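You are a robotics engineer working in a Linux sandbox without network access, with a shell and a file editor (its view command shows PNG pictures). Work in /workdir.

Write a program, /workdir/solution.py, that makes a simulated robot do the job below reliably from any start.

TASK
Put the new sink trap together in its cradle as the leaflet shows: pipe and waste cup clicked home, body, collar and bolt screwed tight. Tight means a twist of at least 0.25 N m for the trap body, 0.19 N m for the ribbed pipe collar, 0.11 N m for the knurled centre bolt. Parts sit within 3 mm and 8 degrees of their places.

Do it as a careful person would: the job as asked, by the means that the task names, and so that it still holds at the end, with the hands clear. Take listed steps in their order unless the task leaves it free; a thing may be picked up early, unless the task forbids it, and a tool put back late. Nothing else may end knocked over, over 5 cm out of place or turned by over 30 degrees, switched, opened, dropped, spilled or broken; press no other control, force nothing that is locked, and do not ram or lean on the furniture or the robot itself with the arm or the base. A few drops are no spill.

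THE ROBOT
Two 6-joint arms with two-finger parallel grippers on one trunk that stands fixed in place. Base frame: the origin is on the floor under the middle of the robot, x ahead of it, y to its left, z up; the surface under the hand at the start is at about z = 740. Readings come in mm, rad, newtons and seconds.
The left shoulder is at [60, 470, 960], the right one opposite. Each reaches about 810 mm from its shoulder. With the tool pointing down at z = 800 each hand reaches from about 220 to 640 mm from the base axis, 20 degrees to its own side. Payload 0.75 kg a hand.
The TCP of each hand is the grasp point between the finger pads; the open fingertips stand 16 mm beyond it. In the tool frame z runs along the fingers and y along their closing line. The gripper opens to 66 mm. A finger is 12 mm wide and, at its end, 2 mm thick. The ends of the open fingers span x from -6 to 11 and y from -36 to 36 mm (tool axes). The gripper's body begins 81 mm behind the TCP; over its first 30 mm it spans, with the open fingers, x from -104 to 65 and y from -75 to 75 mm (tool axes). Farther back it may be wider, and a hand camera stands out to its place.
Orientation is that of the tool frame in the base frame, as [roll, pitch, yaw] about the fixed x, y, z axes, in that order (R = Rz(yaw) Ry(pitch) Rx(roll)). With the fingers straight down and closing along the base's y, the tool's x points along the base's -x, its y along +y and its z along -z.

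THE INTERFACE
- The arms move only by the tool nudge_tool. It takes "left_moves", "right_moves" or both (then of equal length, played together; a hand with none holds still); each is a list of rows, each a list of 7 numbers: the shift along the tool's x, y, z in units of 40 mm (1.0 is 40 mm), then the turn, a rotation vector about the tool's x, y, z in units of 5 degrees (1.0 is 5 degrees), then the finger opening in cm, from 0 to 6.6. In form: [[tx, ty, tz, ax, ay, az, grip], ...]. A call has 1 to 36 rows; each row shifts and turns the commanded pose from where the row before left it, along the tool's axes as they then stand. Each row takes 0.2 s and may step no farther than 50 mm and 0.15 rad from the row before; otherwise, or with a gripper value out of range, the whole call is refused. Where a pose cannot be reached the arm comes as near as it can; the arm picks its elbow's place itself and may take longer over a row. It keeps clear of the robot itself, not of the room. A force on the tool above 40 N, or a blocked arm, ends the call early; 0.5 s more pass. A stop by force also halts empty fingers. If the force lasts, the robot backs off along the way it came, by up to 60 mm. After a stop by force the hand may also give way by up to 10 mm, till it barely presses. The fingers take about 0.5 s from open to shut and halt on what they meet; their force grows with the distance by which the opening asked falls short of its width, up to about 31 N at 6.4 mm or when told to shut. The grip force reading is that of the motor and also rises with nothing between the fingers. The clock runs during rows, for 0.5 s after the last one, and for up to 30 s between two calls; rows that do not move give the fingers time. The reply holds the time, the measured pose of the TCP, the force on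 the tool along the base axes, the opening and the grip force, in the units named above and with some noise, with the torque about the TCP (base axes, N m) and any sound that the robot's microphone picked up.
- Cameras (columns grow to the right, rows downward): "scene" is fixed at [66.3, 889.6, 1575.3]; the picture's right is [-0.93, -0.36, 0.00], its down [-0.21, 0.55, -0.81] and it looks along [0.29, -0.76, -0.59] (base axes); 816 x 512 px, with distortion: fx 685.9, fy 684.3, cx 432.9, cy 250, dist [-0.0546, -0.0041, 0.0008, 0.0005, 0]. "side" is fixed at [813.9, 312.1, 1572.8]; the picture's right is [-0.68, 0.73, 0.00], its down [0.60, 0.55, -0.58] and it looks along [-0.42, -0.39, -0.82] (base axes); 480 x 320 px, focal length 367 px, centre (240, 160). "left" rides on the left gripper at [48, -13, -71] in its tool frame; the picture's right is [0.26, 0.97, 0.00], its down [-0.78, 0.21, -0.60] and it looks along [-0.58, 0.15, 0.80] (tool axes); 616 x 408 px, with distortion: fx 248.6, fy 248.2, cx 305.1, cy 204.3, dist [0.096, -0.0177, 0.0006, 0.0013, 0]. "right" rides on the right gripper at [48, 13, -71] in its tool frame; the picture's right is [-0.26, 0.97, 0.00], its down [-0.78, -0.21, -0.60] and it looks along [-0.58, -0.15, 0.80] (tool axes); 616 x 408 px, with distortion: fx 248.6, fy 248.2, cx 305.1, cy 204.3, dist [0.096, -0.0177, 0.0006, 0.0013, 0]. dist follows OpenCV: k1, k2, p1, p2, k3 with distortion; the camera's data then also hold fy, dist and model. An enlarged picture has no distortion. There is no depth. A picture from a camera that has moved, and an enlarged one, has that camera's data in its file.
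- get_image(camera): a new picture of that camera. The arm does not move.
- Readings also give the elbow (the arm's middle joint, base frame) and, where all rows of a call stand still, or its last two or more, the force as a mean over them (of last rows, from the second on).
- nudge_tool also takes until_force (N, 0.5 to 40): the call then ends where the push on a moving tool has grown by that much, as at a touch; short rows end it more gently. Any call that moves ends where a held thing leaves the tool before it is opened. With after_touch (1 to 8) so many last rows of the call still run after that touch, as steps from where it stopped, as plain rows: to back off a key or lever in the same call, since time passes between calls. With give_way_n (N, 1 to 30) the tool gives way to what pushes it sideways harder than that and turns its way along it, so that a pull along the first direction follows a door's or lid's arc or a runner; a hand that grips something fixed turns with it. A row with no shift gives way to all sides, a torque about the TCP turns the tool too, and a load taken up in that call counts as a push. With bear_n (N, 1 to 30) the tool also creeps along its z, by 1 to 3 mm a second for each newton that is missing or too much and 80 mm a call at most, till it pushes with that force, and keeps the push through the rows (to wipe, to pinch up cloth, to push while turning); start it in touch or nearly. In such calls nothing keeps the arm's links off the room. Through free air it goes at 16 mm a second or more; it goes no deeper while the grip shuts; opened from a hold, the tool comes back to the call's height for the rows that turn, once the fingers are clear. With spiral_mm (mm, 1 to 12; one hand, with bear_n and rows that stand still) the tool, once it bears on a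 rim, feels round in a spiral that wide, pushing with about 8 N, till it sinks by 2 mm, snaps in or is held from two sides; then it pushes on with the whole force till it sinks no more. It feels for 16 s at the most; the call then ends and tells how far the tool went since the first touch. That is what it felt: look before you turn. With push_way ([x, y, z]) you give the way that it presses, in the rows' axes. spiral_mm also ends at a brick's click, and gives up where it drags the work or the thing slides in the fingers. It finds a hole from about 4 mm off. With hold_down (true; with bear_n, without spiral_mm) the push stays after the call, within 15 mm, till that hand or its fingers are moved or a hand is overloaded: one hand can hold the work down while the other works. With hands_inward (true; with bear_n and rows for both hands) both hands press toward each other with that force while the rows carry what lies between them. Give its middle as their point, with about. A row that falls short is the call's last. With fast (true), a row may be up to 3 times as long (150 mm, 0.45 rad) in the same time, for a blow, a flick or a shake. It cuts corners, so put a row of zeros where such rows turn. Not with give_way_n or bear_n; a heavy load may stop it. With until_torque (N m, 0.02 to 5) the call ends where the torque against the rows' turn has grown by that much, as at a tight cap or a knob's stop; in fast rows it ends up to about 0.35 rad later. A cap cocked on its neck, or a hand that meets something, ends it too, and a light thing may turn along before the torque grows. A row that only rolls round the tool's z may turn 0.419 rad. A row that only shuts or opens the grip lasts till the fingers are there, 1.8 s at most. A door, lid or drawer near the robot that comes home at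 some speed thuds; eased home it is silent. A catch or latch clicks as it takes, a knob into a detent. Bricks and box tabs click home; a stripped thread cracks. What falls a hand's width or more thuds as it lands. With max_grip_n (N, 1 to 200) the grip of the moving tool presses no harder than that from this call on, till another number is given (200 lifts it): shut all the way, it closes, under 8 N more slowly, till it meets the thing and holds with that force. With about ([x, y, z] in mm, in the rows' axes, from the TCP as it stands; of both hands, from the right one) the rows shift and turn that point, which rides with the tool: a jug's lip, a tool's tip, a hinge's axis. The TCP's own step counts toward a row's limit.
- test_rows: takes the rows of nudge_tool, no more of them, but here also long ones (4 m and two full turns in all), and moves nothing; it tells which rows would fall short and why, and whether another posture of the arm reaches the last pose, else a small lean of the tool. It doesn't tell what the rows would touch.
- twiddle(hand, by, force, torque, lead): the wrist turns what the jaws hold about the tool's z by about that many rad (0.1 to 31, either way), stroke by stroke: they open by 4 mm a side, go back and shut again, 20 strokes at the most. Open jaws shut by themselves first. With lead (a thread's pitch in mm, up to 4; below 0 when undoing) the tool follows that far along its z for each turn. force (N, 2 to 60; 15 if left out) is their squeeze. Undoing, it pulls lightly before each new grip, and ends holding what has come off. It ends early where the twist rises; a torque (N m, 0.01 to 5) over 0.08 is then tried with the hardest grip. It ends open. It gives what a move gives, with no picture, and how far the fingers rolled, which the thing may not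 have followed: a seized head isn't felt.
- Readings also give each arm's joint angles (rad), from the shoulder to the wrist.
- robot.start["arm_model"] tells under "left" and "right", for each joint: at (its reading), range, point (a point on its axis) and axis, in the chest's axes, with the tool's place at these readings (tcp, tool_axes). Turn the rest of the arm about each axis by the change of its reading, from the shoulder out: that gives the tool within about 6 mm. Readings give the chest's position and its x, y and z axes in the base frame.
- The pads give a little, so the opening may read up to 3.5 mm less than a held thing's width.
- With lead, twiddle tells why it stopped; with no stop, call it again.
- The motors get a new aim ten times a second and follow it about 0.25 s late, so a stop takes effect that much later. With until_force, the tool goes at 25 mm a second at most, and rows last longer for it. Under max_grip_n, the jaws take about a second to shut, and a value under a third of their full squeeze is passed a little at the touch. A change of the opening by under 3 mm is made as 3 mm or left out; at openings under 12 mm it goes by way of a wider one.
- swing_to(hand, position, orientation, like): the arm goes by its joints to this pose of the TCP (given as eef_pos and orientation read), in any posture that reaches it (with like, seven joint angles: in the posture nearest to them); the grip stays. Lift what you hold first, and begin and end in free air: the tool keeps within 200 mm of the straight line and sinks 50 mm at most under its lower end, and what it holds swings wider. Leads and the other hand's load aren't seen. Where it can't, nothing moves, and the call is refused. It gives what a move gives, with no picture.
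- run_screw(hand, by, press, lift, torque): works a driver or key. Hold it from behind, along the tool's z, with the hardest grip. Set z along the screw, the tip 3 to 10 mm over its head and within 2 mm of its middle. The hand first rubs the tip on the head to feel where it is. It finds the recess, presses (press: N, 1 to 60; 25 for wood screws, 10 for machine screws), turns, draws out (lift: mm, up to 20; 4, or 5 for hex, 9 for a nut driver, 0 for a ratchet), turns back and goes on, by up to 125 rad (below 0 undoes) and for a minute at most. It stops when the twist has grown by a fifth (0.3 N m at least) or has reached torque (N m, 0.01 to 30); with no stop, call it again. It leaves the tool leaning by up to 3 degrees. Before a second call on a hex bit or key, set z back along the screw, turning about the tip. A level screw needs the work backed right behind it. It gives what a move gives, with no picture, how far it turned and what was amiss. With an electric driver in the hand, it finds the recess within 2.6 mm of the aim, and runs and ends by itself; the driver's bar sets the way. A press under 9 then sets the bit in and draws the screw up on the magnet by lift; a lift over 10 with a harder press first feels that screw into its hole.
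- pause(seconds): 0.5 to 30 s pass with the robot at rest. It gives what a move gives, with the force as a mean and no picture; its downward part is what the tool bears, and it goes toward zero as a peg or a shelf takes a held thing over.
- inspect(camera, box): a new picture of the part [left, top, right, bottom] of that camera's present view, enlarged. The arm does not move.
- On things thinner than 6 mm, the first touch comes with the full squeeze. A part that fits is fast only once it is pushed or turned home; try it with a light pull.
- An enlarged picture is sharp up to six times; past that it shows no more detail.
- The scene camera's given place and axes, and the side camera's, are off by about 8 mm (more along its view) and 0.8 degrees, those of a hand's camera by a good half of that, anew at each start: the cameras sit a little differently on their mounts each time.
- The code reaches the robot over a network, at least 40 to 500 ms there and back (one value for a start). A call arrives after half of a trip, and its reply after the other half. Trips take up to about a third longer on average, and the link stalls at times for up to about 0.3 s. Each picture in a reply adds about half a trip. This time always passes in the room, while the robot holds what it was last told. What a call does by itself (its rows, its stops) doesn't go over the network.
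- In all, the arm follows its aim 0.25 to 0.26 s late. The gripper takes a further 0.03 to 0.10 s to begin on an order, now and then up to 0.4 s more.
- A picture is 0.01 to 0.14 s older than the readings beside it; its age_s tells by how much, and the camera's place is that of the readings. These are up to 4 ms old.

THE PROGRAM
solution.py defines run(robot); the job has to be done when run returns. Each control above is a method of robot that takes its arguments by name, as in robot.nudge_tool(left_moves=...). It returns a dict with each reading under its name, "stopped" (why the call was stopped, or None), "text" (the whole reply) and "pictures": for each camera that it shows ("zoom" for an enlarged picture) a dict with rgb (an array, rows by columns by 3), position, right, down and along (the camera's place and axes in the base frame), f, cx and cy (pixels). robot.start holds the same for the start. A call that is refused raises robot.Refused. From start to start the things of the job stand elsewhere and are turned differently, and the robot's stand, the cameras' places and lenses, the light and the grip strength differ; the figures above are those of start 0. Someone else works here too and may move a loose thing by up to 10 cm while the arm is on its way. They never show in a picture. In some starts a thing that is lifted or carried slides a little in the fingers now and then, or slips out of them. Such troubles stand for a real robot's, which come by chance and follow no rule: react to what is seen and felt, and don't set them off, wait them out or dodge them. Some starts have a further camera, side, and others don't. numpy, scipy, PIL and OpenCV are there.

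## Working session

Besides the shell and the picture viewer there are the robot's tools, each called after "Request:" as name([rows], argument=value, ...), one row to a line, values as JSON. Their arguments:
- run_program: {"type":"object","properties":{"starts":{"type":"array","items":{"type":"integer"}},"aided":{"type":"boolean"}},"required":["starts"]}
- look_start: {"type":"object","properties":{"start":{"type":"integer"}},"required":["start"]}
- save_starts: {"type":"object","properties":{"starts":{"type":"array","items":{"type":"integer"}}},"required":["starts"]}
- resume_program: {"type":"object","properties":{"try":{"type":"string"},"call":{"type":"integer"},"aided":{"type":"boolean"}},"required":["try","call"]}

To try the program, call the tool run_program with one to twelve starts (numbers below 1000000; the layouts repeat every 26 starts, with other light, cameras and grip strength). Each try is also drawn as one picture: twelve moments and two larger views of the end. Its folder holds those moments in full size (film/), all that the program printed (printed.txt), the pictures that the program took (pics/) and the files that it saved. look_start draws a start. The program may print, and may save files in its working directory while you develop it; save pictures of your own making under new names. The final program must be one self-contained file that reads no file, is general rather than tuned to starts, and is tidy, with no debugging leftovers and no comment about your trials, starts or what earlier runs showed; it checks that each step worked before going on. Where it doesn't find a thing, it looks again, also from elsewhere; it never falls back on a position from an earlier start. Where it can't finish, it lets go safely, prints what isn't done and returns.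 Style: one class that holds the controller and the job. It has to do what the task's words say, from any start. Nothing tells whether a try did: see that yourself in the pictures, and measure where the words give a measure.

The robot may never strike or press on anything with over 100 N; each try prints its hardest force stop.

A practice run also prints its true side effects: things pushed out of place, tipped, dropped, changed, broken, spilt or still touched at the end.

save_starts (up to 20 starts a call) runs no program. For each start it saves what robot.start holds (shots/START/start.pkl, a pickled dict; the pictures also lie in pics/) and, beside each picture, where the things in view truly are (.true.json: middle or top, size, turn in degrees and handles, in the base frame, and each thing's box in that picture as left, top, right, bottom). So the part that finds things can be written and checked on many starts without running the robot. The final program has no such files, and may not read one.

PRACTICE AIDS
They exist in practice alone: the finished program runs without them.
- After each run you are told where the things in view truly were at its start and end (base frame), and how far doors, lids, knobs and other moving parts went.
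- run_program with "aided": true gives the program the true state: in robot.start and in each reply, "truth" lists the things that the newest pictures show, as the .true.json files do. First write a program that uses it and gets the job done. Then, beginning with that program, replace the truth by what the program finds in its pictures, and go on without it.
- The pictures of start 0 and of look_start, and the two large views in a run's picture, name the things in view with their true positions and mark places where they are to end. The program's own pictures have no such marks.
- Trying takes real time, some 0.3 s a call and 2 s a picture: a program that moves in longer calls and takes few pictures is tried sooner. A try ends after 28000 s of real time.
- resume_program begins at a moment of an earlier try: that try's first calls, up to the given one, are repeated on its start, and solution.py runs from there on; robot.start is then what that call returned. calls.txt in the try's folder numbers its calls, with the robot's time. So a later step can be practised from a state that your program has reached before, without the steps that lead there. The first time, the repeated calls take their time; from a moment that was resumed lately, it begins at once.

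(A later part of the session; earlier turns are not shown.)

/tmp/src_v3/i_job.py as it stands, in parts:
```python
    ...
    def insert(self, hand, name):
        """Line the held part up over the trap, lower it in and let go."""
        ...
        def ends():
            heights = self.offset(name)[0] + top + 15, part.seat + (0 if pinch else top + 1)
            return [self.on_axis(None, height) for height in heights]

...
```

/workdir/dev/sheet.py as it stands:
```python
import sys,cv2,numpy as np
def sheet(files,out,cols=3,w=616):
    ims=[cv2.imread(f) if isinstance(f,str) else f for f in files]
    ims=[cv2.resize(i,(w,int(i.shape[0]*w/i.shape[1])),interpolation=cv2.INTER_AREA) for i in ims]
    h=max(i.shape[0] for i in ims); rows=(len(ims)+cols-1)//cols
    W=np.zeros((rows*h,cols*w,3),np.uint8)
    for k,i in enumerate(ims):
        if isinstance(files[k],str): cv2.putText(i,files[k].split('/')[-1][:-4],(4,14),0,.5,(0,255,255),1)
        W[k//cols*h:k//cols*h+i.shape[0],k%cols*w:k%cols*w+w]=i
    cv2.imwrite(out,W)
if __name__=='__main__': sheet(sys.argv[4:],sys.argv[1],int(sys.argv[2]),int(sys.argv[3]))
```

View /tmp/s304.jpg

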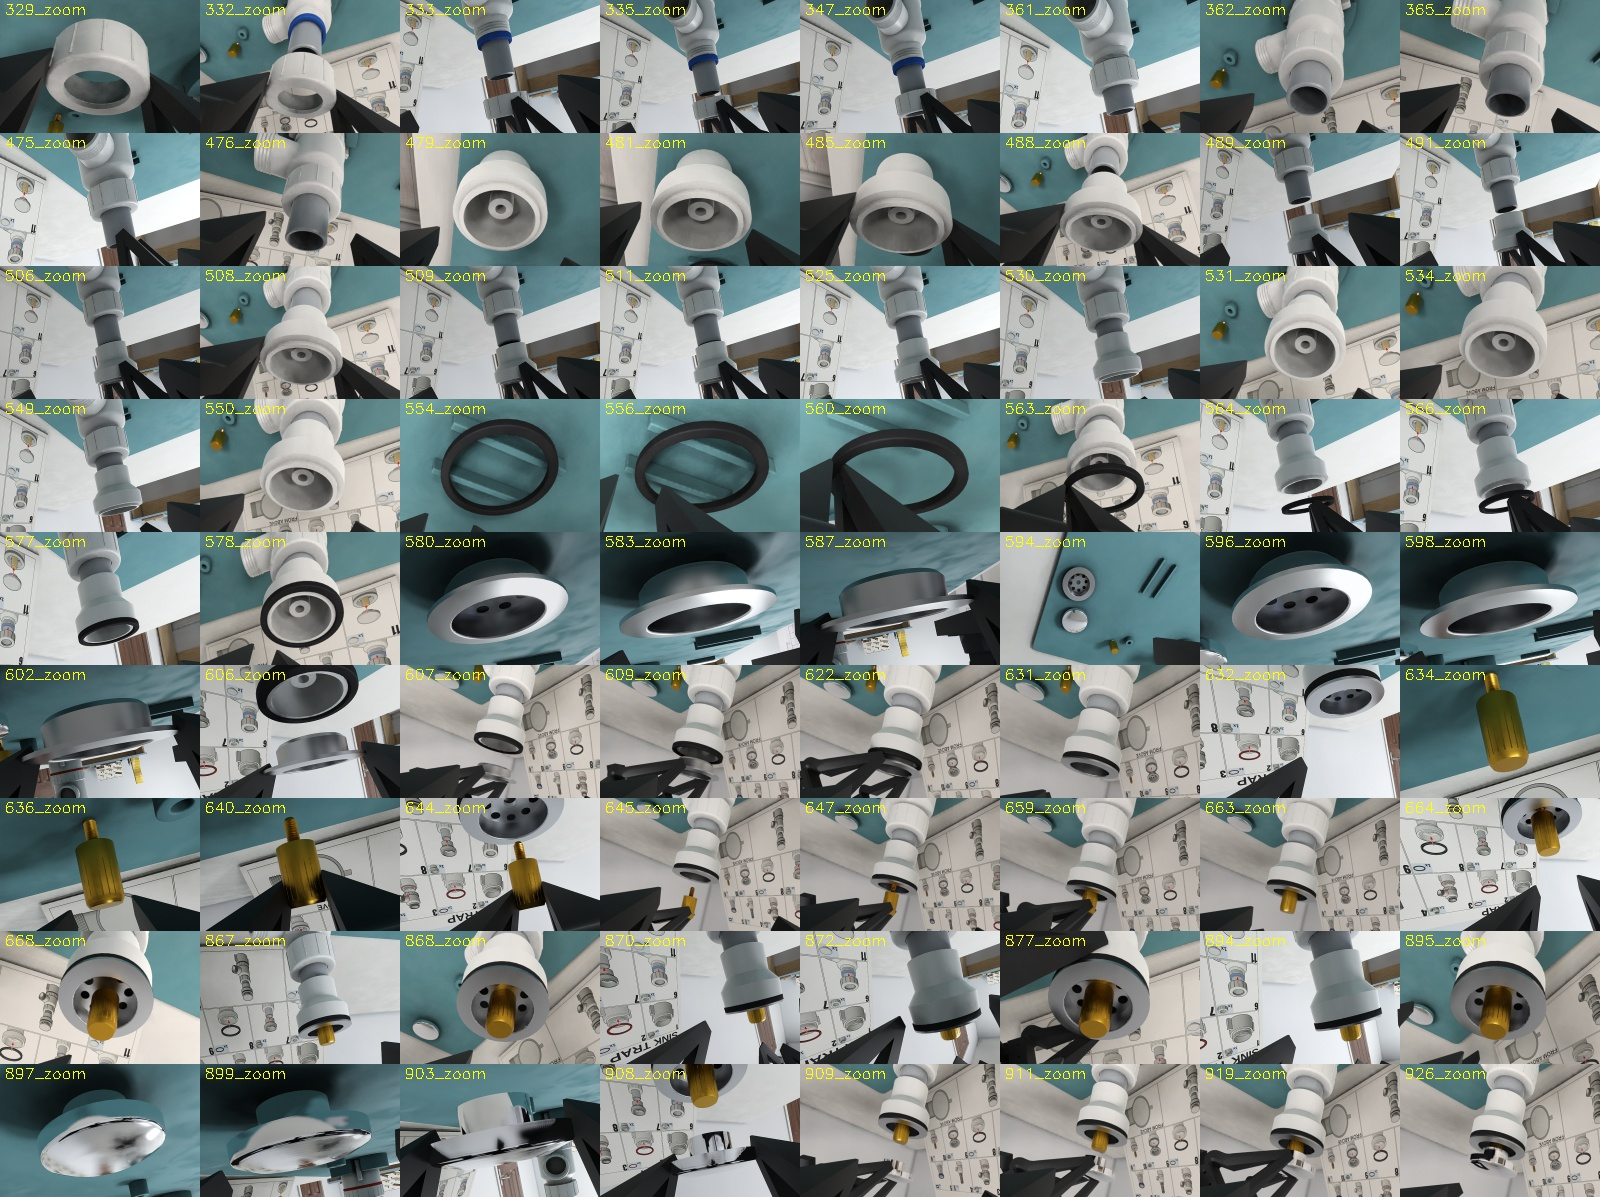

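View /tmp/s300.jpg

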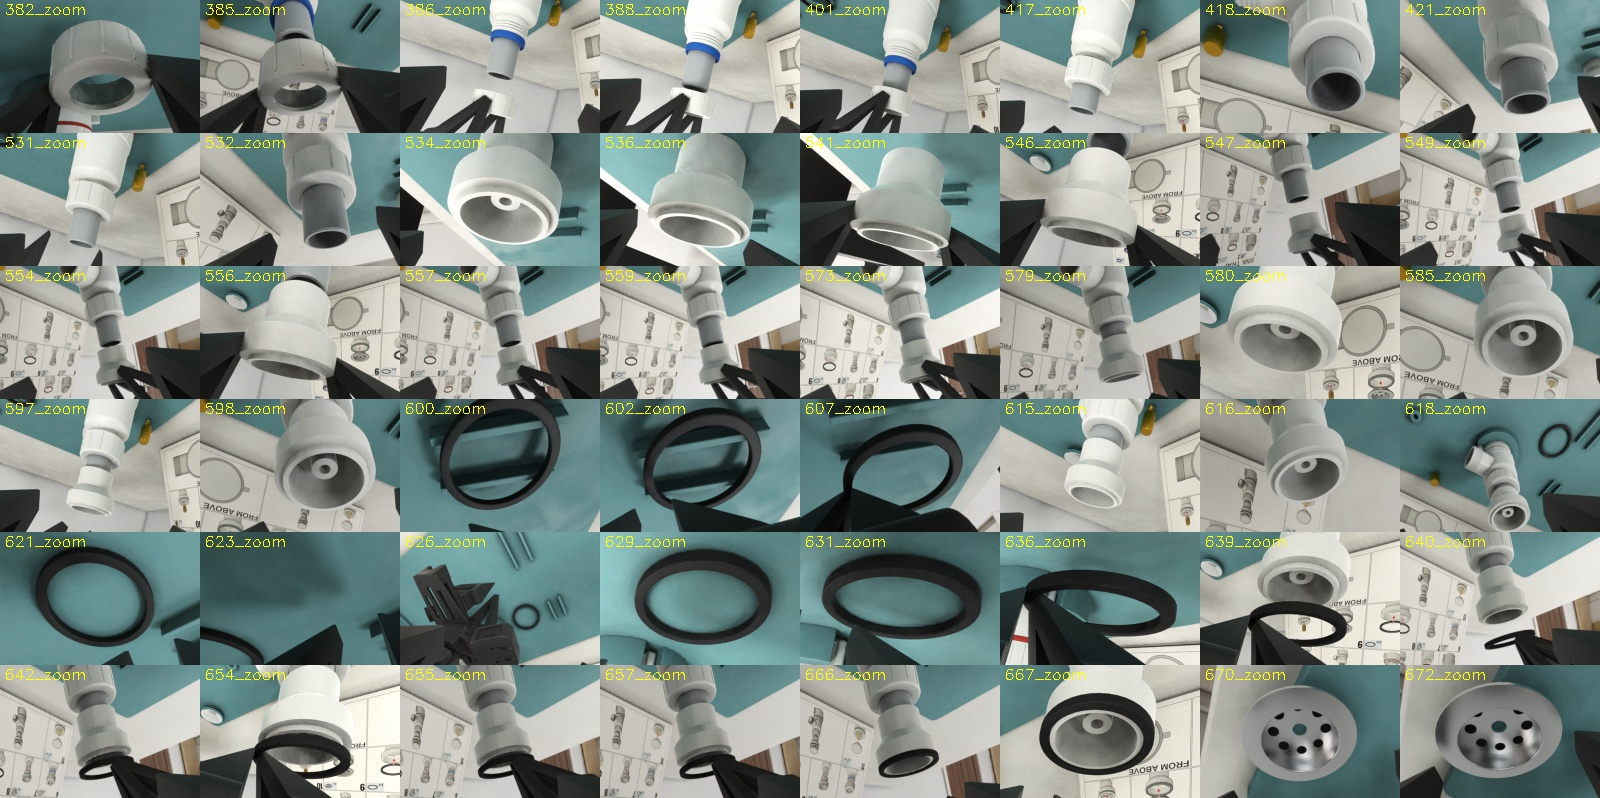

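Request:
run_program(starts=[309,310,311,313,314,316,317])

```text
start 309: the simulator could not run this start; take another

start 310: the program ran to its end; ended at 1650 s after 961 calls; force stops 0; side effects: none; picture: runs/088_start310/film.png
truly, at the start (base frame, mm): red bowl seal middle [400.0, 35.0, 761.0], turned -90.0 degrees; blue pipe washer middle [535.0, 55.0, 762.0], turned -90.0 degrees; black waste gasket middle [395.0, -280.0, 761.0], turned -90.0 degrees; waste flange middle [509.0, -224.0, 757.0], turned 48.0 degrees; domed stopper middle [626.0, -240.0, 761.0], turned 52.0 degrees; trap body middle [424.0, 235.0, 790.0], turned -112.0 degrees; tail pipe middle [538.0, 236.0, 797.0], turned -173.0 degrees; ribbed pipe collar middle [304.0, 15.0, 759.0], turned 149.0 degrees; waste cup middle [425.0, -72.0, 773.0], turned -165.0 degrees; knurled centre bolt middle [605.0, -147.0, 770.0], turned 163.0 degrees; teal trap board middle [480.0, -105.0, 755.0], turned -90.0 degrees; trap bowl middle [525.0, -105.0, 778.0], turned -90.0 degrees
truly, at the end (base frame, mm): red bowl seal middle [524.0, -105.0, 792.0], turned -140.0 degrees; blue pipe washer middle [524.0, -105.0, 877.0], turned -134.0 degrees; black waste gasket middle [525.0, -105.0, 948.0], turned -154.0 degrees; waste flange middle [524.0, -104.0, 945.0], turned -1.0 degrees; domed stopper middle [524.0, -105.0, 966.0], turned 60.0 degrees; trap body middle [524.0, -119.0, 834.0], turned -91.0 degrees; tail pipe middle [524.0, -105.0, 872.0], turned -116.0 degrees; ribbed pipe collar middle [524.0, -105.0, 874.0], turned 68.0 degrees; waste cup middle [524.0, -105.0, 925.0], turned -161.0 degrees; knurled centre bolt middle [524.0, -105.0, 947.0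], turned 113.0 degrees
Setback: the flange is not where it was.
Setback: the arm was stopped on its way.
The trap is put together.

start 311: the simulator could not run this start; take another

start 313: the program ran to its end; ended at 1539 s after 875 calls; force stops 0; side effects: none; picture: runs/088_start313/film.png
truly, at the start (base frame, mm): red bowl seal middle [400.0, 185.0, 761.0], turned -90.0 degrees; blue pipe washer middle [535.0, 205.0, 762.0], turned -90.0 degrees; black waste gasket middle [395.0, -130.0, 761.0], turned -90.0 degrees; waste flange middle [453.0, -320.0, 756.0], turned -138.0 degrees; domed stopper middle [584.0, -226.0, 761.0], turned 141.0 degrees; trap body middle [512.0, 308.0, 790.0], turned 124.0 degrees; tail pipe middle [621.0, 219.0, 797.0], turned 36.0 degrees; ribbed pipe collar middle [492.0, -49.0, 761.0], turned -54.0 degrees; waste cup middle [339.0, -9.0, 773.0], turned 148.0 degrees; knurled centre bolt middle [604.0, -26.0, 770.0], turned 41.0 degrees; trap bowl middle [525.0, 45.0, 778.0], turned -90.0 degrees; teal trap board middle [480.0, 45.0, 755.0], turned -90.0 degrees
truly, at the end (base frame, mm): red bowl seal middle [525.0, 46.0, 792.0], turned -36.0 degrees; blue pipe washer middle [525.0, 46.0, 877.0], turned -137.0 degrees; black waste gasket middle [525.0, 46.0, 948.0], turned -59.0 degrees; waste flange middle [525.0, 45.0, 945.0], turned -8.0 degrees; domed stopper middle [524.0, 46.0, 966.0], turned 119.0 degrees; trap body middle [524.0, 31.0, 834.0], turned -92.0 degrees; tail pipe middle [525.0, 46.0, 872.0], turned 21.0 degrees; ribbed pipe collar middle [525.0, 46.0, 874.0], turned -80.0 degrees; waste cup middle [525.0, 46.0, 925.0], turned -161.0 degrees; knurled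 centre bolt middle [525.0, 46.0, 947.0], turned 29.0 degrees
The trap is put together.

start 314: the program ran to its end; ended at 1693 s after 927 calls; force stops 0; side effects: none; picture: runs/088_start314/film.png
truly, at the start (base frame, mm): red bowl seal middle [400.0, 135.0, 761.0], turned -90.0 degrees; blue pipe washer middle [535.0, 155.0, 762.0], turned -90.0 degrees; black waste gasket middle [395.0, -180.0, 761.0], turned -90.0 degrees; waste flange middle [308.0, -271.0, 755.0], turned 29.0 degrees; domed stopper middle [577.0, -217.0, 761.0], turned 103.0 degrees; trap body middle [385.0, 298.0, 790.0], turned 50.0 degrees; tail pipe middle [527.0, 92.0, 797.0], turned 9.0 degrees; ribbed pipe collar middle [509.0, -93.0, 761.0], turned 180.0 degrees; waste cup middle [326.0, -70.0, 773.0], turned 12.0 degrees; knurled centre bolt middle [608.0, -62.0, 770.0], turned -16.0 degrees; teal trap board middle [480.0, -5.0, 755.0], turned -90.0 degrees; trap bowl middle [525.0, -5.0, 778.0], turned -90.0 degrees
truly, at the end (base frame, mm): red bowl seal middle [524.0, -6.0, 792.0], turned -24.0 degrees; blue pipe washer middle [525.0, -5.0, 877.0], turned -132.0 degrees; black waste gasket middle [525.0, -6.0, 948.0], turned -158.0 degrees; waste flange middle [524.0, -5.0, 945.0], turned -96.0 degrees; domed stopper middle [525.0, -6.0, 966.0], turned 81.0 degrees; trap body middle [524.0, -20.0, 834.0], turned -92.0 degrees; tail pipe middle [525.0, -6.0, 872.0], turned 26.0 degrees; ribbed pipe collar middle [525.0, -6.0, 874.0], turned 156.0 degrees; waste cup middle [525.0, -6.0, 925.0], turned 60.0 degrees; knurled centre bolt middle [525.0, -6.0, 947.0], turned -31.0 degrees
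Setback: the seal is not on its way to its seat.
The trap is put together.

start 316: the program ran to its end; ended at 1769 s after 885 calls; force stops 0; side effects: none; picture: runs/088_start316/film.png
truly, at the start (base frame, mm): red bowl seal middle [350.0, 185.0, 761.0], turned -90.0 degrees; blue pipe washer middle [485.0, 205.0, 762.0], turned -90.0 degrees; black waste gasket middle [345.0, -130.0, 761.0], turned -90.0 degrees; waste flange middle [469.0, -149.0, 757.0], turned 106.0 degrees; domed stopper middle [563.0, -48.0, 761.0], turned -176.0 degrees; trap body middle [369.0, 415.0, 789.0], turned -142.0 degrees; tail pipe middle [572.0, 128.0, 797.0], turned 69.0 degrees; ribbed pipe collar middle [311.0, 295.0, 761.0], turned 163.0 degrees; waste cup middle [423.0, -292.0, 773.0], turned -24.0 degrees; knurled centre bolt middle [570.0, 210.0, 770.0], turned -49.0 degrees; trap bowl middle [475.0, 45.0, 778.0], turned -90.0 degrees; teal trap board middle [430.0, 45.0, 755.0], turned -90.0 degrees
truly, at the end (base frame, mm): red bowl seal middle [475.0, 44.0, 792.0], turned -30.0 degrees; blue pipe washer middle [475.0, 44.0, 877.0], turned -128.0 degrees; black waste gasket middle [475.0, 45.0, 948.0], turned -144.0 degrees; waste flange middle [475.0, 44.0, 945.0], turned 79.0 degrees; domed stopper middle [476.0, 45.0, 966.0], turned 170.0 degrees; trap body middle [475.0, 31.0, 834.0], turned -92.0 degrees; tail pipe middle [475.0, 45.0, 872.0], turned 51.0 degrees; ribbed pipe collar middle [475.0, 45.0, 874.0], turned -123.0 degrees; waste cup middle [475.0, 45.0, 925.0], turned -54.0 degrees; knurled centre bolt middle [475.0, 45.0, 947.0], turned -52.0 degrees
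The trap is put together.

start 317: the program ran to its end; ended at 1783 s after 910 calls; force stops 0; side effects: none; picture: runs/088_start317/film.png
truly, at the start (base frame, mm): red bowl seal middle [400.0, 135.0, 761.0], turned -90.0 degrees; blue pipe washer middle [535.0, 155.0, 762.0], turned -90.0 degrees; black waste gasket middle [395.0, -180.0, 761.0], turned -90.0 degrees; waste flange middle [449.0, -327.0, 757.0], turned 100.0 degrees; domed stopper middle [593.0, -338.0, 761.0], turned -47.0 degrees; trap body middle [358.0, 287.0, 790.0], turned 111.0 degrees; tail pipe middle [592.0, 34.0, 797.0], turned 131.0 degrees; ribbed pipe collar middle [504.0, -195.0, 761.0], turned -96.0 degrees; waste cup middle [331.0, -9.0, 773.0], turned -82.0 degrees; knurled centre bolt middle [614.0, -220.0, 770.0], turned -16.0 degrees; teal trap board middle [480.0, -5.0, 755.0], turned -90.0 degrees; trap bowl middle [525.0, -5.0, 778.0], turned -90.0 degrees
truly, at the end (base frame, mm): red bowl seal middle [524.0, -5.0, 792.0], turned -148.0 degrees; blue pipe washer middle [525.0, -5.0, 877.0], turned -133.0 degrees; black waste gasket middle [525.0, -6.0, 948.0], turned -164.0 degrees; waste flange middle [525.0, -4.0, 945.0], turned -171.0 degrees; domed stopper middle [525.0, -5.0, 966.0], turned 29.0 degrees; trap body middle [524.0, -20.0, 834.0], turned -90.0 degrees; tail pipe middle [525.0, -5.0, 872.0], turned 134.0 degrees; ribbed pipe collar middle [525.0, -5.0, 874.0], turned -117.0 degrees; waste cup middle [525.0, -5.0, 925.0], turned -58.0 degrees; knurled centre bolt middle [525.0, -5.0, 947.0], turned 40.0 degrees
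The trap is put together.
```

```bash
cd /workdir; ls -la runs/ | tail -12; for s in 309 311; do ls -la runs/088_start$s 2>/dev/null; tail -3 runs/088_start$s/calls.txt 2>/dev/null; cat runs/088_start$s/printed.txt 2>/dev/null; done; df -h /workdir | tail -1; free -g | head -2; python - <<'E'
import cv2,glob,numpy as np,sys
sys.path.insert(0,'dev')
from sheet import sheet
fs=[sorted(glob.glob(d+'/film/*.png'))[-1] for d in sorted(glob.glob('runs/08[78]_*')) if glob.glob(d+'/film/*.png')]
ims=[]
for f in fs:
    i=cv2.imread(f); cv2.putText(i,f.split('/')[1],(10,40),0,1.2,(0,0,255),2); ims.append(i)
sheet(ims,'/tmp/ends.jpg',4,420)
E
```

```text
drwxr-xr-x   4 agent agent  4096 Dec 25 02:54 087_start302
drwxr-xr-x   4 agent agent  4096 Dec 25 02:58 087_start303
drwxr-xr-x   4 agent agent  4096 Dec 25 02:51 087_start304
drwxr-xr-x   4 agent agent  4096 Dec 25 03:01 087_start307
drwxr-xr-x   4 agent agent  4096 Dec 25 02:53 087_start308
drwxr-xr-x   4 agent agent  4096 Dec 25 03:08 088_start309
drwxr-xr-x   4 agent agent  4096 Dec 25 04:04 088_start310
drwxr-xr-x   4 agent agent  4096 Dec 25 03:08 088_start311
drwxr-xr-x   4 agent agent  4096 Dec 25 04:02 088_start313
drwxr-xr-x   4 agent agent  4096 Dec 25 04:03 088_start314
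drwxr-xr-x   4 agent agent  4096 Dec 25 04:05 088_start316
drwxr-xr-x   4 agent agent  4096 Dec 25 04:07 088_start317
total 128
drwxr-xr-x   4 agent agent   4096 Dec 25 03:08 .
drwxr-xr-x 177 agent agent   4096 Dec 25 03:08 ..
drwxr-xr-x   2 agent agent   4096 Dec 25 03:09 .link
drwxr-xr-x   2 agent agent   4096 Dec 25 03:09 pics
-rw-r--r--   1 agent agent      0 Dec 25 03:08 printed.txt
-rw-r--r--   1 agent agent 113858 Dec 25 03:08 solution.py
total 128
drwxr-xr-x   4 agent agent   4096 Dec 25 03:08 .
drwxr-xr-x 177 agent agent   4096 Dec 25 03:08 ..
drwxr-xr-x   2 agent agent   4096 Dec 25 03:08 .link
drwxr-xr-x   2 agent agent   4096 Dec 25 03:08 pics
-rw-r--r--   1 agent agent      0 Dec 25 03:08 printed.txt
-rw-r--r--   1 agent agent 113858 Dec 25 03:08 solution.py
/dev/vda        252G   19G   63G  23% /
               total        used        free      shared  buff/cache   available
Mem:               3           0           3           0           0           3
```

View /tmp/ends.jpg

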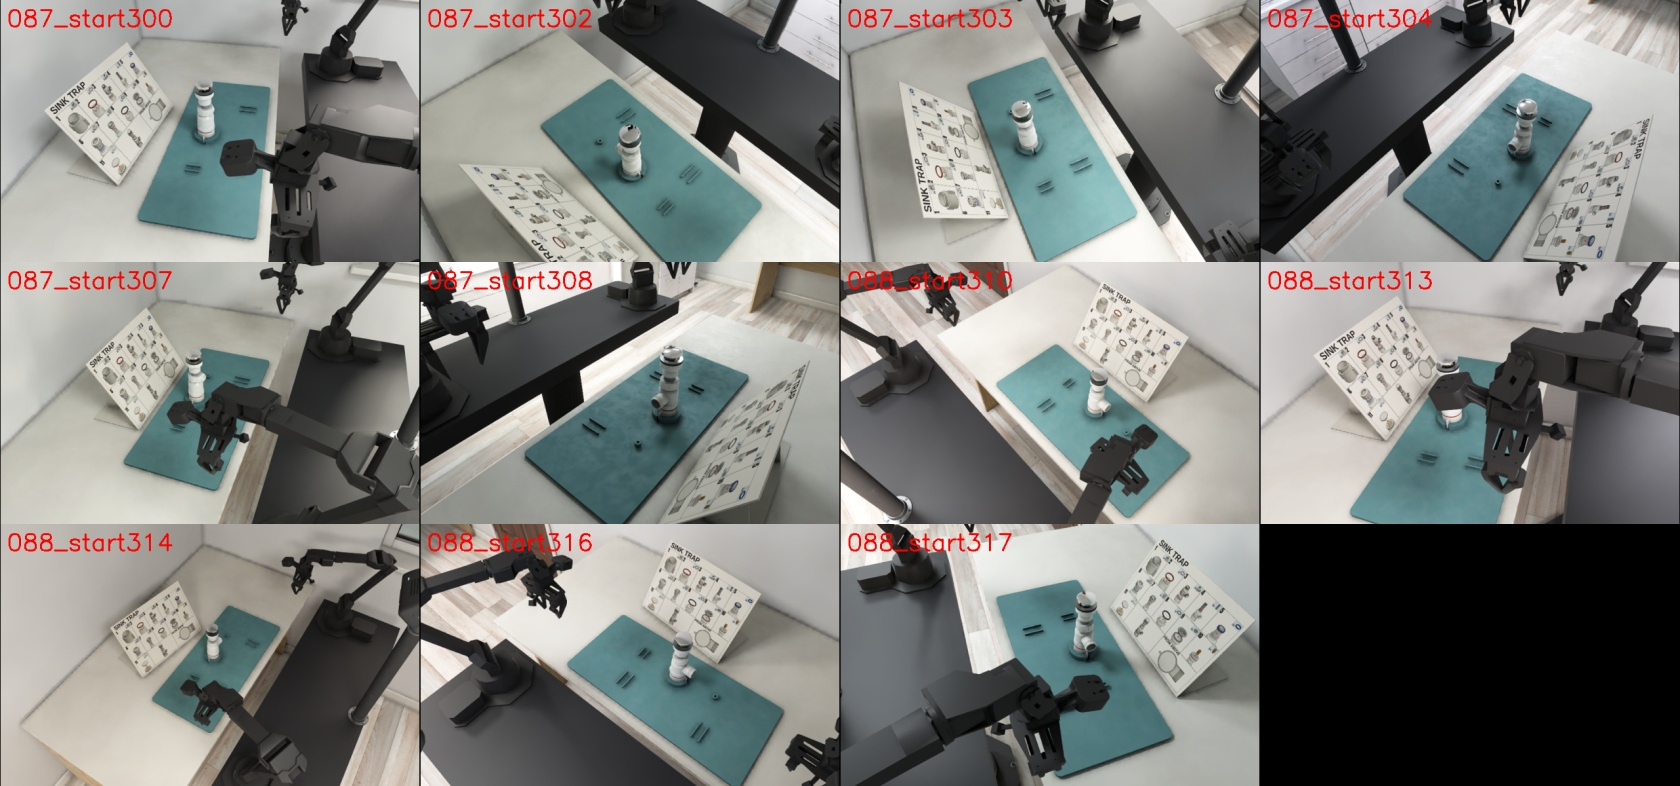

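```bash
cd /workdir; for s in 309 311; do ls -la --time-style=full-iso runs/088_start$s/pics | grep png; done; ls -la --time-style=full-iso runs/088_start310/pics | grep png | head -12; nproc; cat dev/t_fake.py | head -40; sed -n 1,20p solution.py
```

```text
-rw-r--r-- 1 agent agent 377104 1970-01-01 00:00:00.000000000 +0000 000_left.png
-rw-r--r-- 1 agent agent 341379 1970-01-01 00:00:00.000000000 +0000 000_right.png
-rw-r--r-- 1 agent agent 532678 1970-01-01 00:00:00.000000000 +0000 000_scene.png
-rw-r--r-- 1 agent agent 215164 1970-01-01 00:00:00.000000000 +0000 000_side.png
-rw-r--r-- 1 agent agent 370795 1970-01-01 00:00:00.000000000 +0000 003_zoom.png
-rw-r--r-- 1 agent agent 364112 1970-01-01 00:00:00.000000000 +0000 005_zoom.png
-rw-r--r-- 1 agent agent 377431 1970-01-01 00:00:00.000000000 +0000 006_left.png
-rw-r--r-- 1 agent agent 364600 1970-01-01 00:00:00.000000000 +0000 009_zoom.png
-rw-r--r-- 1 agent agent 357661 1970-01-01 00:00:00.000000000 +0000 011_zoom.png
-rw-r--r-- 1 agent agent 365285 1970-01-01 00:00:00.000000000 +0000 014_zoom.png
-rw-r--r-- 1 agent agent 372501 1970-01-01 00:00:00.000000000 +0000 015_left.png
-rw-r--r-- 1 agent agent 356252 1970-01-01 00:00:00.000000000 +0000 017_zoom.png
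-rw-r--r-- 1 agent agent 343238 1970-01-01 00:00:00.000000000 +0000 020_zoom.png
-rw-r--r-- 1 agent agent 332058 1970-01-01 00:00:00.000000000 +0000 022_zoom.png
-rw-r--r-- 1 agent agent 351505 1970-01-01 00:00:00.000000000 +0000 023_right.png
-rw-r--r-- 1 agent agent 357691 1970-01-01 00:00:00.000000000 +0000 026_zoom.png
-rw-r--r-- 1 agent agent 318912 1970-01-01 00:00:00.000000000 +0000 028_zoom.png
-rw-r--r-- 1 agent agent 339545 1970-01-01 00:00:00.000000000 +0000 031_zoom.png
-rw-r--r-- 1 agent agent 343171 1970-01-01 00:00:00.000000000 +0000 032_right.png
-rw-r--r-- 1 agent agent 346426 1970-01-01 00:00:00.000000000 +0000 034_zoom.png
-rw-r--r-- 1 agent agent 328399 1970-01-01 00:00:00.000000000 +0000 000_left.png
-rw-r--r-- 1 agent agent 370483 1970-01-01 00:00:00.000000000 +0000 000_right.png
-rw-r--r-- 1 agent agent 633251 1970-01-01 00:00:00.000000000 +0000 000_scene.png
-rw-r--r-- 1 agent agent 246292 1970-01-01 00:00:00.000000000 +0000 000_side.png
-rw-r--r-- 1 agent agent 328240 1970-01-01 00:00:00.000000000 +0000 003_zoom.png
-rw-r--r-- 1 agent agent 317302 1970-01-01 00:00:00.000000000 +0000 005_zoom.png
-rw-r--r-- 1 agent agent 330771 1970-01-01 00:00:00.000000000 +0000 006_left.png
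-rw-r--r-- 1 agent agent 331639 1970-01-01 00:00:00.000000000 +0000 009_zoom.png
-rw-r--r-- 1 agent agent 313612 1970-01-01 00:00:00.000000000 +0000 011_zoom.png
-rw-r--r-- 1 agent agent 304078 1970-01-01 00:00:00.000000000 +0000 014_zoom.png
-rw-r--r-- 1 agent agent 330310 1970-01-01 00:00:00.000000000 +0000 015_left.png
-rw-r--r-- 1 agent agent 297503 1970-01-01 00:00:00.000000000 +0000 017_zoom.png
-rw-r--r-- 1 agent agent 368672 1970-01-01 00:00:00.000000000 +0000 020_zoom.png
-rw-r--r-- 1 agent agent 360783 1970-01-01 00:00:00.000000000 +0000 022_zoom.png
-rw-r--r-- 1 agent agent 376480 1970-01-01 00:00:00.000000000 +0000 023_right.png
-rw-r--r-- 1 agent agent 371601 1970-01-01 00:00:00.000000000 +0000 026_zoom.png
-rw-r--r-- 1 agent agent 349202 1970-01-01 00:00:00.000000000 +0000 028_zoom.png
-rw-r--r-- 1 agent agent 358405 1970-01-01 00:00:00.000000000 +0000 031_zoom.png
-rw-r--r-- 1 agent agent 366034 1970-01-01 00:00:00.000000000 +0000 032_right.png
-rw-r--r-- 1 agent agent 366796 1970-01-01 00:00:00.000000000 +0000 034_zoom.png
-rw-r--r-- 1 agent agent 320144 1970-01-01 00:00:00.000000000 +0000 000_left.png
-rw-r--r-- 1 agent agent 339398 1970-01-01 00:00:00.000000000 +0000 000_right.png
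-rw-r--r-- 1 agent agent 667293 1970-01-01 00:00:00.000000000 +0000 000_scene.png
-rw-r--r-- 1 agent agent 223957 1970-01-01 00:00:00.000000000 +0000 000_side.png
-rw-r--r-- 1 agent agent 316692 1970-01-01 00:00:00.000000000 +0000 003_zoom.png
-rw-r--r-- 1 agent agent 311489 1970-01-01 00:00:00.000000000 +0000 005_zoom.png
-rw-r--r-- 1 agent agent 319083 1970-01-01 00:00:00.000000000 +0000 006_left.png
-rw-r--r-- 1 agent agent 320546 1970-01-01 00:00:00.000000000 +0000 008_zoom.png
-rw-r--r-- 1 agent agent 289165 1970-01-01 00:00:00.000000000 +0000 011_zoom.png
-rw-r--r-- 1 agent agent 298317 1970-01-01 00:00:00.000000000 +0000 013_zoom.png
-rw-r--r-- 1 agent agent 309546 1970-01-01 00:00:00.000000000 +0000 014_left.png
-rw-r--r-- 1 agent agent 315447 1970-01-01 00:00:00.000000000 +0000 016_zoom.png
2
import sys; sys.path.insert(0,'/workdir/dev')
from fake import *
import io,contextlib
class R: 
    class Refused(Exception): pass
for s in map(int,sys.argv[1:]):
    r=R(); r.start=pickle.load(open(f'/workdir/shots/{s}/start.pkl','rb')); t0=time.process_time()
    L=Fake(r); lay=layout(s)
    def fb():
        b=lay['trap']; yaw=(lay['board']['yaw']+90)*DEG
        L.assume('board',pose((*b['centre'][:2],750),turn(yaw*Z)),freedom(1,0)); L.assume('trap',L.frames['board'],freedom(1,0))
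    def sv(names):
        for n in names:
            t=lay[n]; A=turn(t['yaw']*DEG*Z)@turn(t['tilt']*DEG*Y) 
            if n=='body' and t['tilt']>30: A=turn(t['yaw']*DEG*Z)@turn(t['tilt']*DEG*X)
            mid=SHAPES[n][0].middle+(14.5*X if n=='body' else 0)
            L.assume(n,pose(np.array(t['centre'])-A@mid,A),freedom(1,1))
            L.frames[n][2,3]+=t['foot_top_z'][0]-L.corners(n)[:,2].min()
    L.find_board=fb; L.survey=sv; L.find=lambda n:None
    buf=io.StringIO()
    with contextlib.redirect_stdout(buf): L.work()
    ls=buf.getvalue().split('\n'); open(f'/tmp/fake_{s}.txt','w').write(buf.getvalue())
    print(s,'cpu%d'%(time.process_time()-t0),' | '.join(l[11:].replace(' (False,) {}','').replace('plan ','') if l[:4].strip().isdigit() else l for l in ls if ('ASIDE' in l or 'NOWAY' in l or ('plan' in l and '(False,) {}' in l and ('via' in l or 'NONE' in l or float(l.split()[-2])>8)) or (l and not l[:4].strip().isdigit())))[:600],flush=True)
"""Puts a sink trap together in its cradle, part by part in the leaflet's order.

The parts are found by fitting their outlines to the cameras' pictures. Each is fetched (by way of the board if it has
to be turned or change hands), lined up over the trap under the eye of both hand cameras, lowered in, and then pushed or
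screwed home. Every step is checked; after a setback the part is looked for again and the work goes on from there.
"""
import itertools
from types import SimpleNamespace as Record

import cv2
import numpy as np
from scipy.spatial.transform import Rotation

DEG = np.pi / 180
X, Y, Z = np.eye(3)
SQUARE = np.array([(1, 1, 0), (-1, 1, 0), (-1, -1, 0), (1, -1, 0)])


# ---------------------------------------------------------------- poses (4 x 4 matrices, or arrays of them)
```

```bash
cd /workdir; sed -n 1262,1438p solution.py; grep -n "def picture_of" -A10 dev/*.py
```

```text
    # -------- finding things

    def face(self, hand, point, distance, steepness, solids=(), make_way=True):
        """Bring a hand's camera to where it sees a point clear of the fingers, from about so far and so steeply."""
        azimuths, steep, far = np.meshgrid(AZIMUTHS, steepness + np.arange(-20, 21, 10) * DEG, (1, 0.8, 1.25))
        axes = tool_axes(azimuths, np.pi / 2 - steep - (9 if steepness > 30 * DEG else 16) * DEG)
        sight = np.stack([np.cos(azimuths) * np.cos(steep), np.sin(azimuths) * np.cos(steep), -np.sin(steep)], -1)
        tools = shifted(axes, point - distance * far[..., None] * sight - (axes @ self.arms[hand].mount)[..., :3, 3])
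        costs = self.awkwardness(hand, tools, OPEN, self.obstacles() + list(solids), least=8) + 10 * np.log(far) ** 2 \
            + 8 * (steep - steepness) ** 2 + wrap(azimuths - heading(point - SHOULDERS[hand][:3, 3])) ** 2
        self.arms[hand].opening = OPEN
        return any(self.reach(hand, tools.reshape(-1, 4, 4)[k], make_way, relax=True)
                   for k in np.argsort(costs, None)[:40:10] if np.isfinite(costs.flat[k]))

    def find_board(self):
        """Find the board by its colour, and from it and the bowl how the cameras truly stand."""
        views, further = ([self.first_views[camera] for camera in cameras] for cameras in (self.cameras, HANDS))
        self.solids['board'] = BOARD + BOWL
        for steepness in (65, 50, 75):
            self.assume('board', teal_board(views), freedom((25, 25, 0), 0, 2))
            if any([self.see(view, 'board', 0.5) for view in views + further]):
                return
            further = self.view_of(self.frames['board'][:3, 3], 150, steepness * DEG)
            views = [self.look(camera) for camera in self.cameras]
        raise Setback('the board is not in sight')

    def find_bowl(self, views):
        """Whether the views show the bowl in its cradle."""
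        self.solids['board'] = BOARD
        self.assume('trap', self.frames['board'], freedom((1.5, 1.5, 0.1), 0.2))
        board, trap = self.slots['board'], self.slots['trap']
        self.doubt[trap] += self.doubt[board]
        self.doubt[:, trap] += self.doubt[:, board]
        if not any([self.see(view, 'trap') for view in views if in_picture(view, self.frames['trap'][:3, 3], 40)]):
            del self.frames['trap']
        return 'trap' in self.frames

    def view_of(self, place, reach, steepness=65 * DEG):
        """A picture of what lies within a reach (mm) of a place, by the nearer of the free hands that can."""
        for hand in sorted(HANDS, key=lambda hand: norm(place - SHOULDERS[hand][:3, 3])):
            if not self.arms[hand].held and self.face(hand, place, 160 + 2.2 * reach, steepness):
                return [self.look(hand, place + SQUARE * reach, 15)]
        return []

    def overview(self, steepness):
        """Pictures that show the board and the table round it, piece by piece."""
        views = []
        for side in (1, -1):
            for x, y in ((-215, 110), (-70, 110), (75, 110), (75, 320), (-70, 320), (-215, 320)):
                for view in self.view_of(carry(self.frames['board'], (x, y * side, 20)), 110, steepness - 0.001 * x):
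                    self.see(self.look(view.camera) if x == -70 else view, 'board')
                    views.append(view)
        return views

    def level_at(self, name, place):
        """The height of what a part would stand on at a place."""
        local = carry(inverse(self.frames['board']), place)[:2]
        if name in RAILS and norm(local - RAILS[name][:2]) < 12:
            return BOARD_Z + RAIL_HEIGHT
        return BOARD_Z if ((local > BOARD_LOW[:2]) & (local < BOARD_HIGH[:2])).all() else TABLE_Z

    def try_out(self, name, at, views):
        """Fit a part to the first view from a rough pose, standing level if that suits as well, and rate it in all."""
        spin = 10 * (name == 'body')
        self.assume(name, at, freedom(4, 12))
        found, loose = self.compare(views[0], name), freedom(1.5, 3, spin / 2)
        if spin and found.score > 0.25:
            self.assume(name, found.pose @ self.spout_turn(found.pose, views)[0], freedom(3, 6, spin / 2))
            found = self.compare(views[0], name)
        if lean(found.pose) < 35 * DEG:
            middle = carry(found.pose, SHAPES[name][0].middle)
            level = self.level_at(name, middle)
            foot = ground(views[0], project(views[0], middle), level + SHAPES[name][0].middle[2])[0]
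            standing = freedom((2, 2, 0.1), 0.1, spin / 2)
            self.assume(name, pose((*foot[:2], level), turn(heading(found.pose[:3, 0]) * Z)), standing)
            upright = self.compare(views[0], name)
            if upright.score > found.score - 0.05:
                found, loose = upright, standing
        self.assume(name, found.pose, loose)
        fits = [found] + [self.compare(view, name) for view in views[1:]]
        counts = np.array([fit_.seen for fit_ in fits])
        score = counts @ [fit_.score for fit_ in fits] / max(counts.sum(), 0.8)
        if abs(self.corners(name)[:, 2].min() - BOARD_Z) > 18:
            score = 0
        del self.frames[name]
        return Record(score=score, pose=found.pose, loose=loose, views=views)

    def make_out(self, name, views, spots):
        """The trial that suits the views best, of a part in any attitude at any free place near some spots."""
        self.frames.pop(name, None)
        solid, best = SHAPES[name][0], Record(score=0.0)
        taken = [piece for other in self.things() for piece in placed(self.solids[other], self.where(other))]
        middles = [carry(piece.at, piece.middle) for piece in taken]

        def likeliest(finds, count):
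            chosen = []
            for _, at, view in sorted(finds, key=lambda find: -find[0]):
                middle = carry(at, solid.middle)
                sight = np.c_[middle + np.outer((-15, 0, 15), unit(view.pose[:3, 3] - middle)), np.zeros(3)]
                if len(chosen) < count and clearance(sight, taken).min() > 9 and \
                        all(norm(middle - other) > 25 for other in middles) and \
                        all(norm(middle - other[0]) > 40 for other in chosen):
                    chosen.append((middle, at, view))
            return chosen

        def candidates(resting, tilt_ranges):
            """The likeliest places for the part in some attitudes, then the likeliest other attitudes there."""
            places = likeliest([find for view in views for spot in spots[in_picture(self.orient(view), spots, -150)]
                                for find in scan([solid], [view], shifted(resting, spot), 45)], 7)
            yield from places[:3]
            for tilts, (middle, _, view) in itertools.product(tilt_ranges, places):
                poses = shifted(attitudes(solid, *tilts), np.r_[middle[:2], BOARD_Z])
                yield from likeliest(scan([solid], [view], poses, 20 + 0.3 * tilts[0]), 1)

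        upright = attitudes(solid, 0, 0), [(10, 45), (65, 105), (150, 180)]
        lying = attitudes(solid, 90, 90), [(65, 105)]
        for stage in [upright, lying] if solid.middle[2] > 15 else [upright]:
            for middle, at, view in candidates(*stage):
                further = [other for other in views if other is not view and in_picture(other, middle, 40)]
                further.sort(key=lambda other: unit(middle - other.pose[:3, 3]) @ unit(middle - view.pose[:3, 3]))
                best = max(best, self.try_out(name, at, [view] + further[:2]), key=lambda trial: trial.score)
                if best.score > PARTS[name].clear:
                    break
            if best.score > PARTS[name].clear - 0.1:
                break
        return best

    def recognise(self, name, views, spots, plainly=False):
        """Whether the views show a part near one of the spots. Unless they have to show it plainly, a doubtful find
        gets a closer look."""
        trial = self.make_out(name, views, spots)
        if plainly and trial.score < PARTS[name].clear:
            return False
        if 0.4 < trial.score < PARTS[name].clear:
            middle = carry(trial.pose, SHAPES[name][0].middle)
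            closer = [view for steepness in (65, 40) for view in self.view_of(middle, 55, steepness * DEG)]
            trial = self.make_out(name, closer, np.array([[*middle[:2], BOARD_Z]]))
        if trial.score < PARTS[name].clear - 0.14:
            return False
        if name in REVERSIBLE and lean(trial.pose) > 90 * DEG:
            trial.pose = trial.pose @ turned(np.eye(4), np.pi * X, SHAPES[name][0].middle)
        self.assume(name, trial.pose, trial.loose)
        for view in trial.views:
            self.see(view, name)
        return True

    def survey(self, names):
        """Search the whole table for some parts, from other angles if need be. Those that are plain to see are placed
        first, so that they aren't taken for the others."""
        grid = np.stack(np.meshgrid(np.arange(-240, 160, 90), np.arange(-450, 451, 90), 0), -1).reshape(-1, 3)
        for steepness in (62, 48, 72):
            views = self.overview(steepness * DEG)
            if 'trap' in self.frames or self.find_bowl(views):
                spots = carry(self.frames['board'], grid)
                for plainly in (True, False) if len(names) > 1 else (False,):
                    names = [name for name in names if not self.recognise(name, views, spots, plainly)]
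                if not names:
                    return
        if 'trap' not in self.frames:
            raise Setback('the bowl is not in its cradle')

    def take_stock(self):
        if 'trap' not in self.frames:
            self.find_board()
        self.survey([name for name in SEARCH_ORDER if name not in self.frames])

    def find(self, name):
        """Search for a part round where it was last, then everywhere."""
        if name in self.frames:
            place = np.r_[self.frames.pop(name)[:2, 3], BOARD_Z]
            spots = place + np.stack(np.meshgrid(*[(-90, 0, 90)] * 2, 0), -1).reshape(-1, 3)
            self.recognise(name, self.view_of(place, 130), spots)
        if name not in self.frames:
            self.survey([name])

    # -------- planning

dev/lab.py:99:def picture_of(run,n):
dev/lab.py-100-    calls=[int(l.split()[0]) for l in open(f'/workdir/runs/{run}/calls.txt') if 'inspect' in l or 'get_image' in l]
dev/lab.py-101-    pics=sorted((f for f in glob.glob(f'/workdir/runs/{run}/pics/*.png') if not os.path.basename(f).startswith('000')),key=lambda f:int(os.path.basename(f).split('_')[0]))
dev/lab.py-102-    return pics[calls.index(n)]
```

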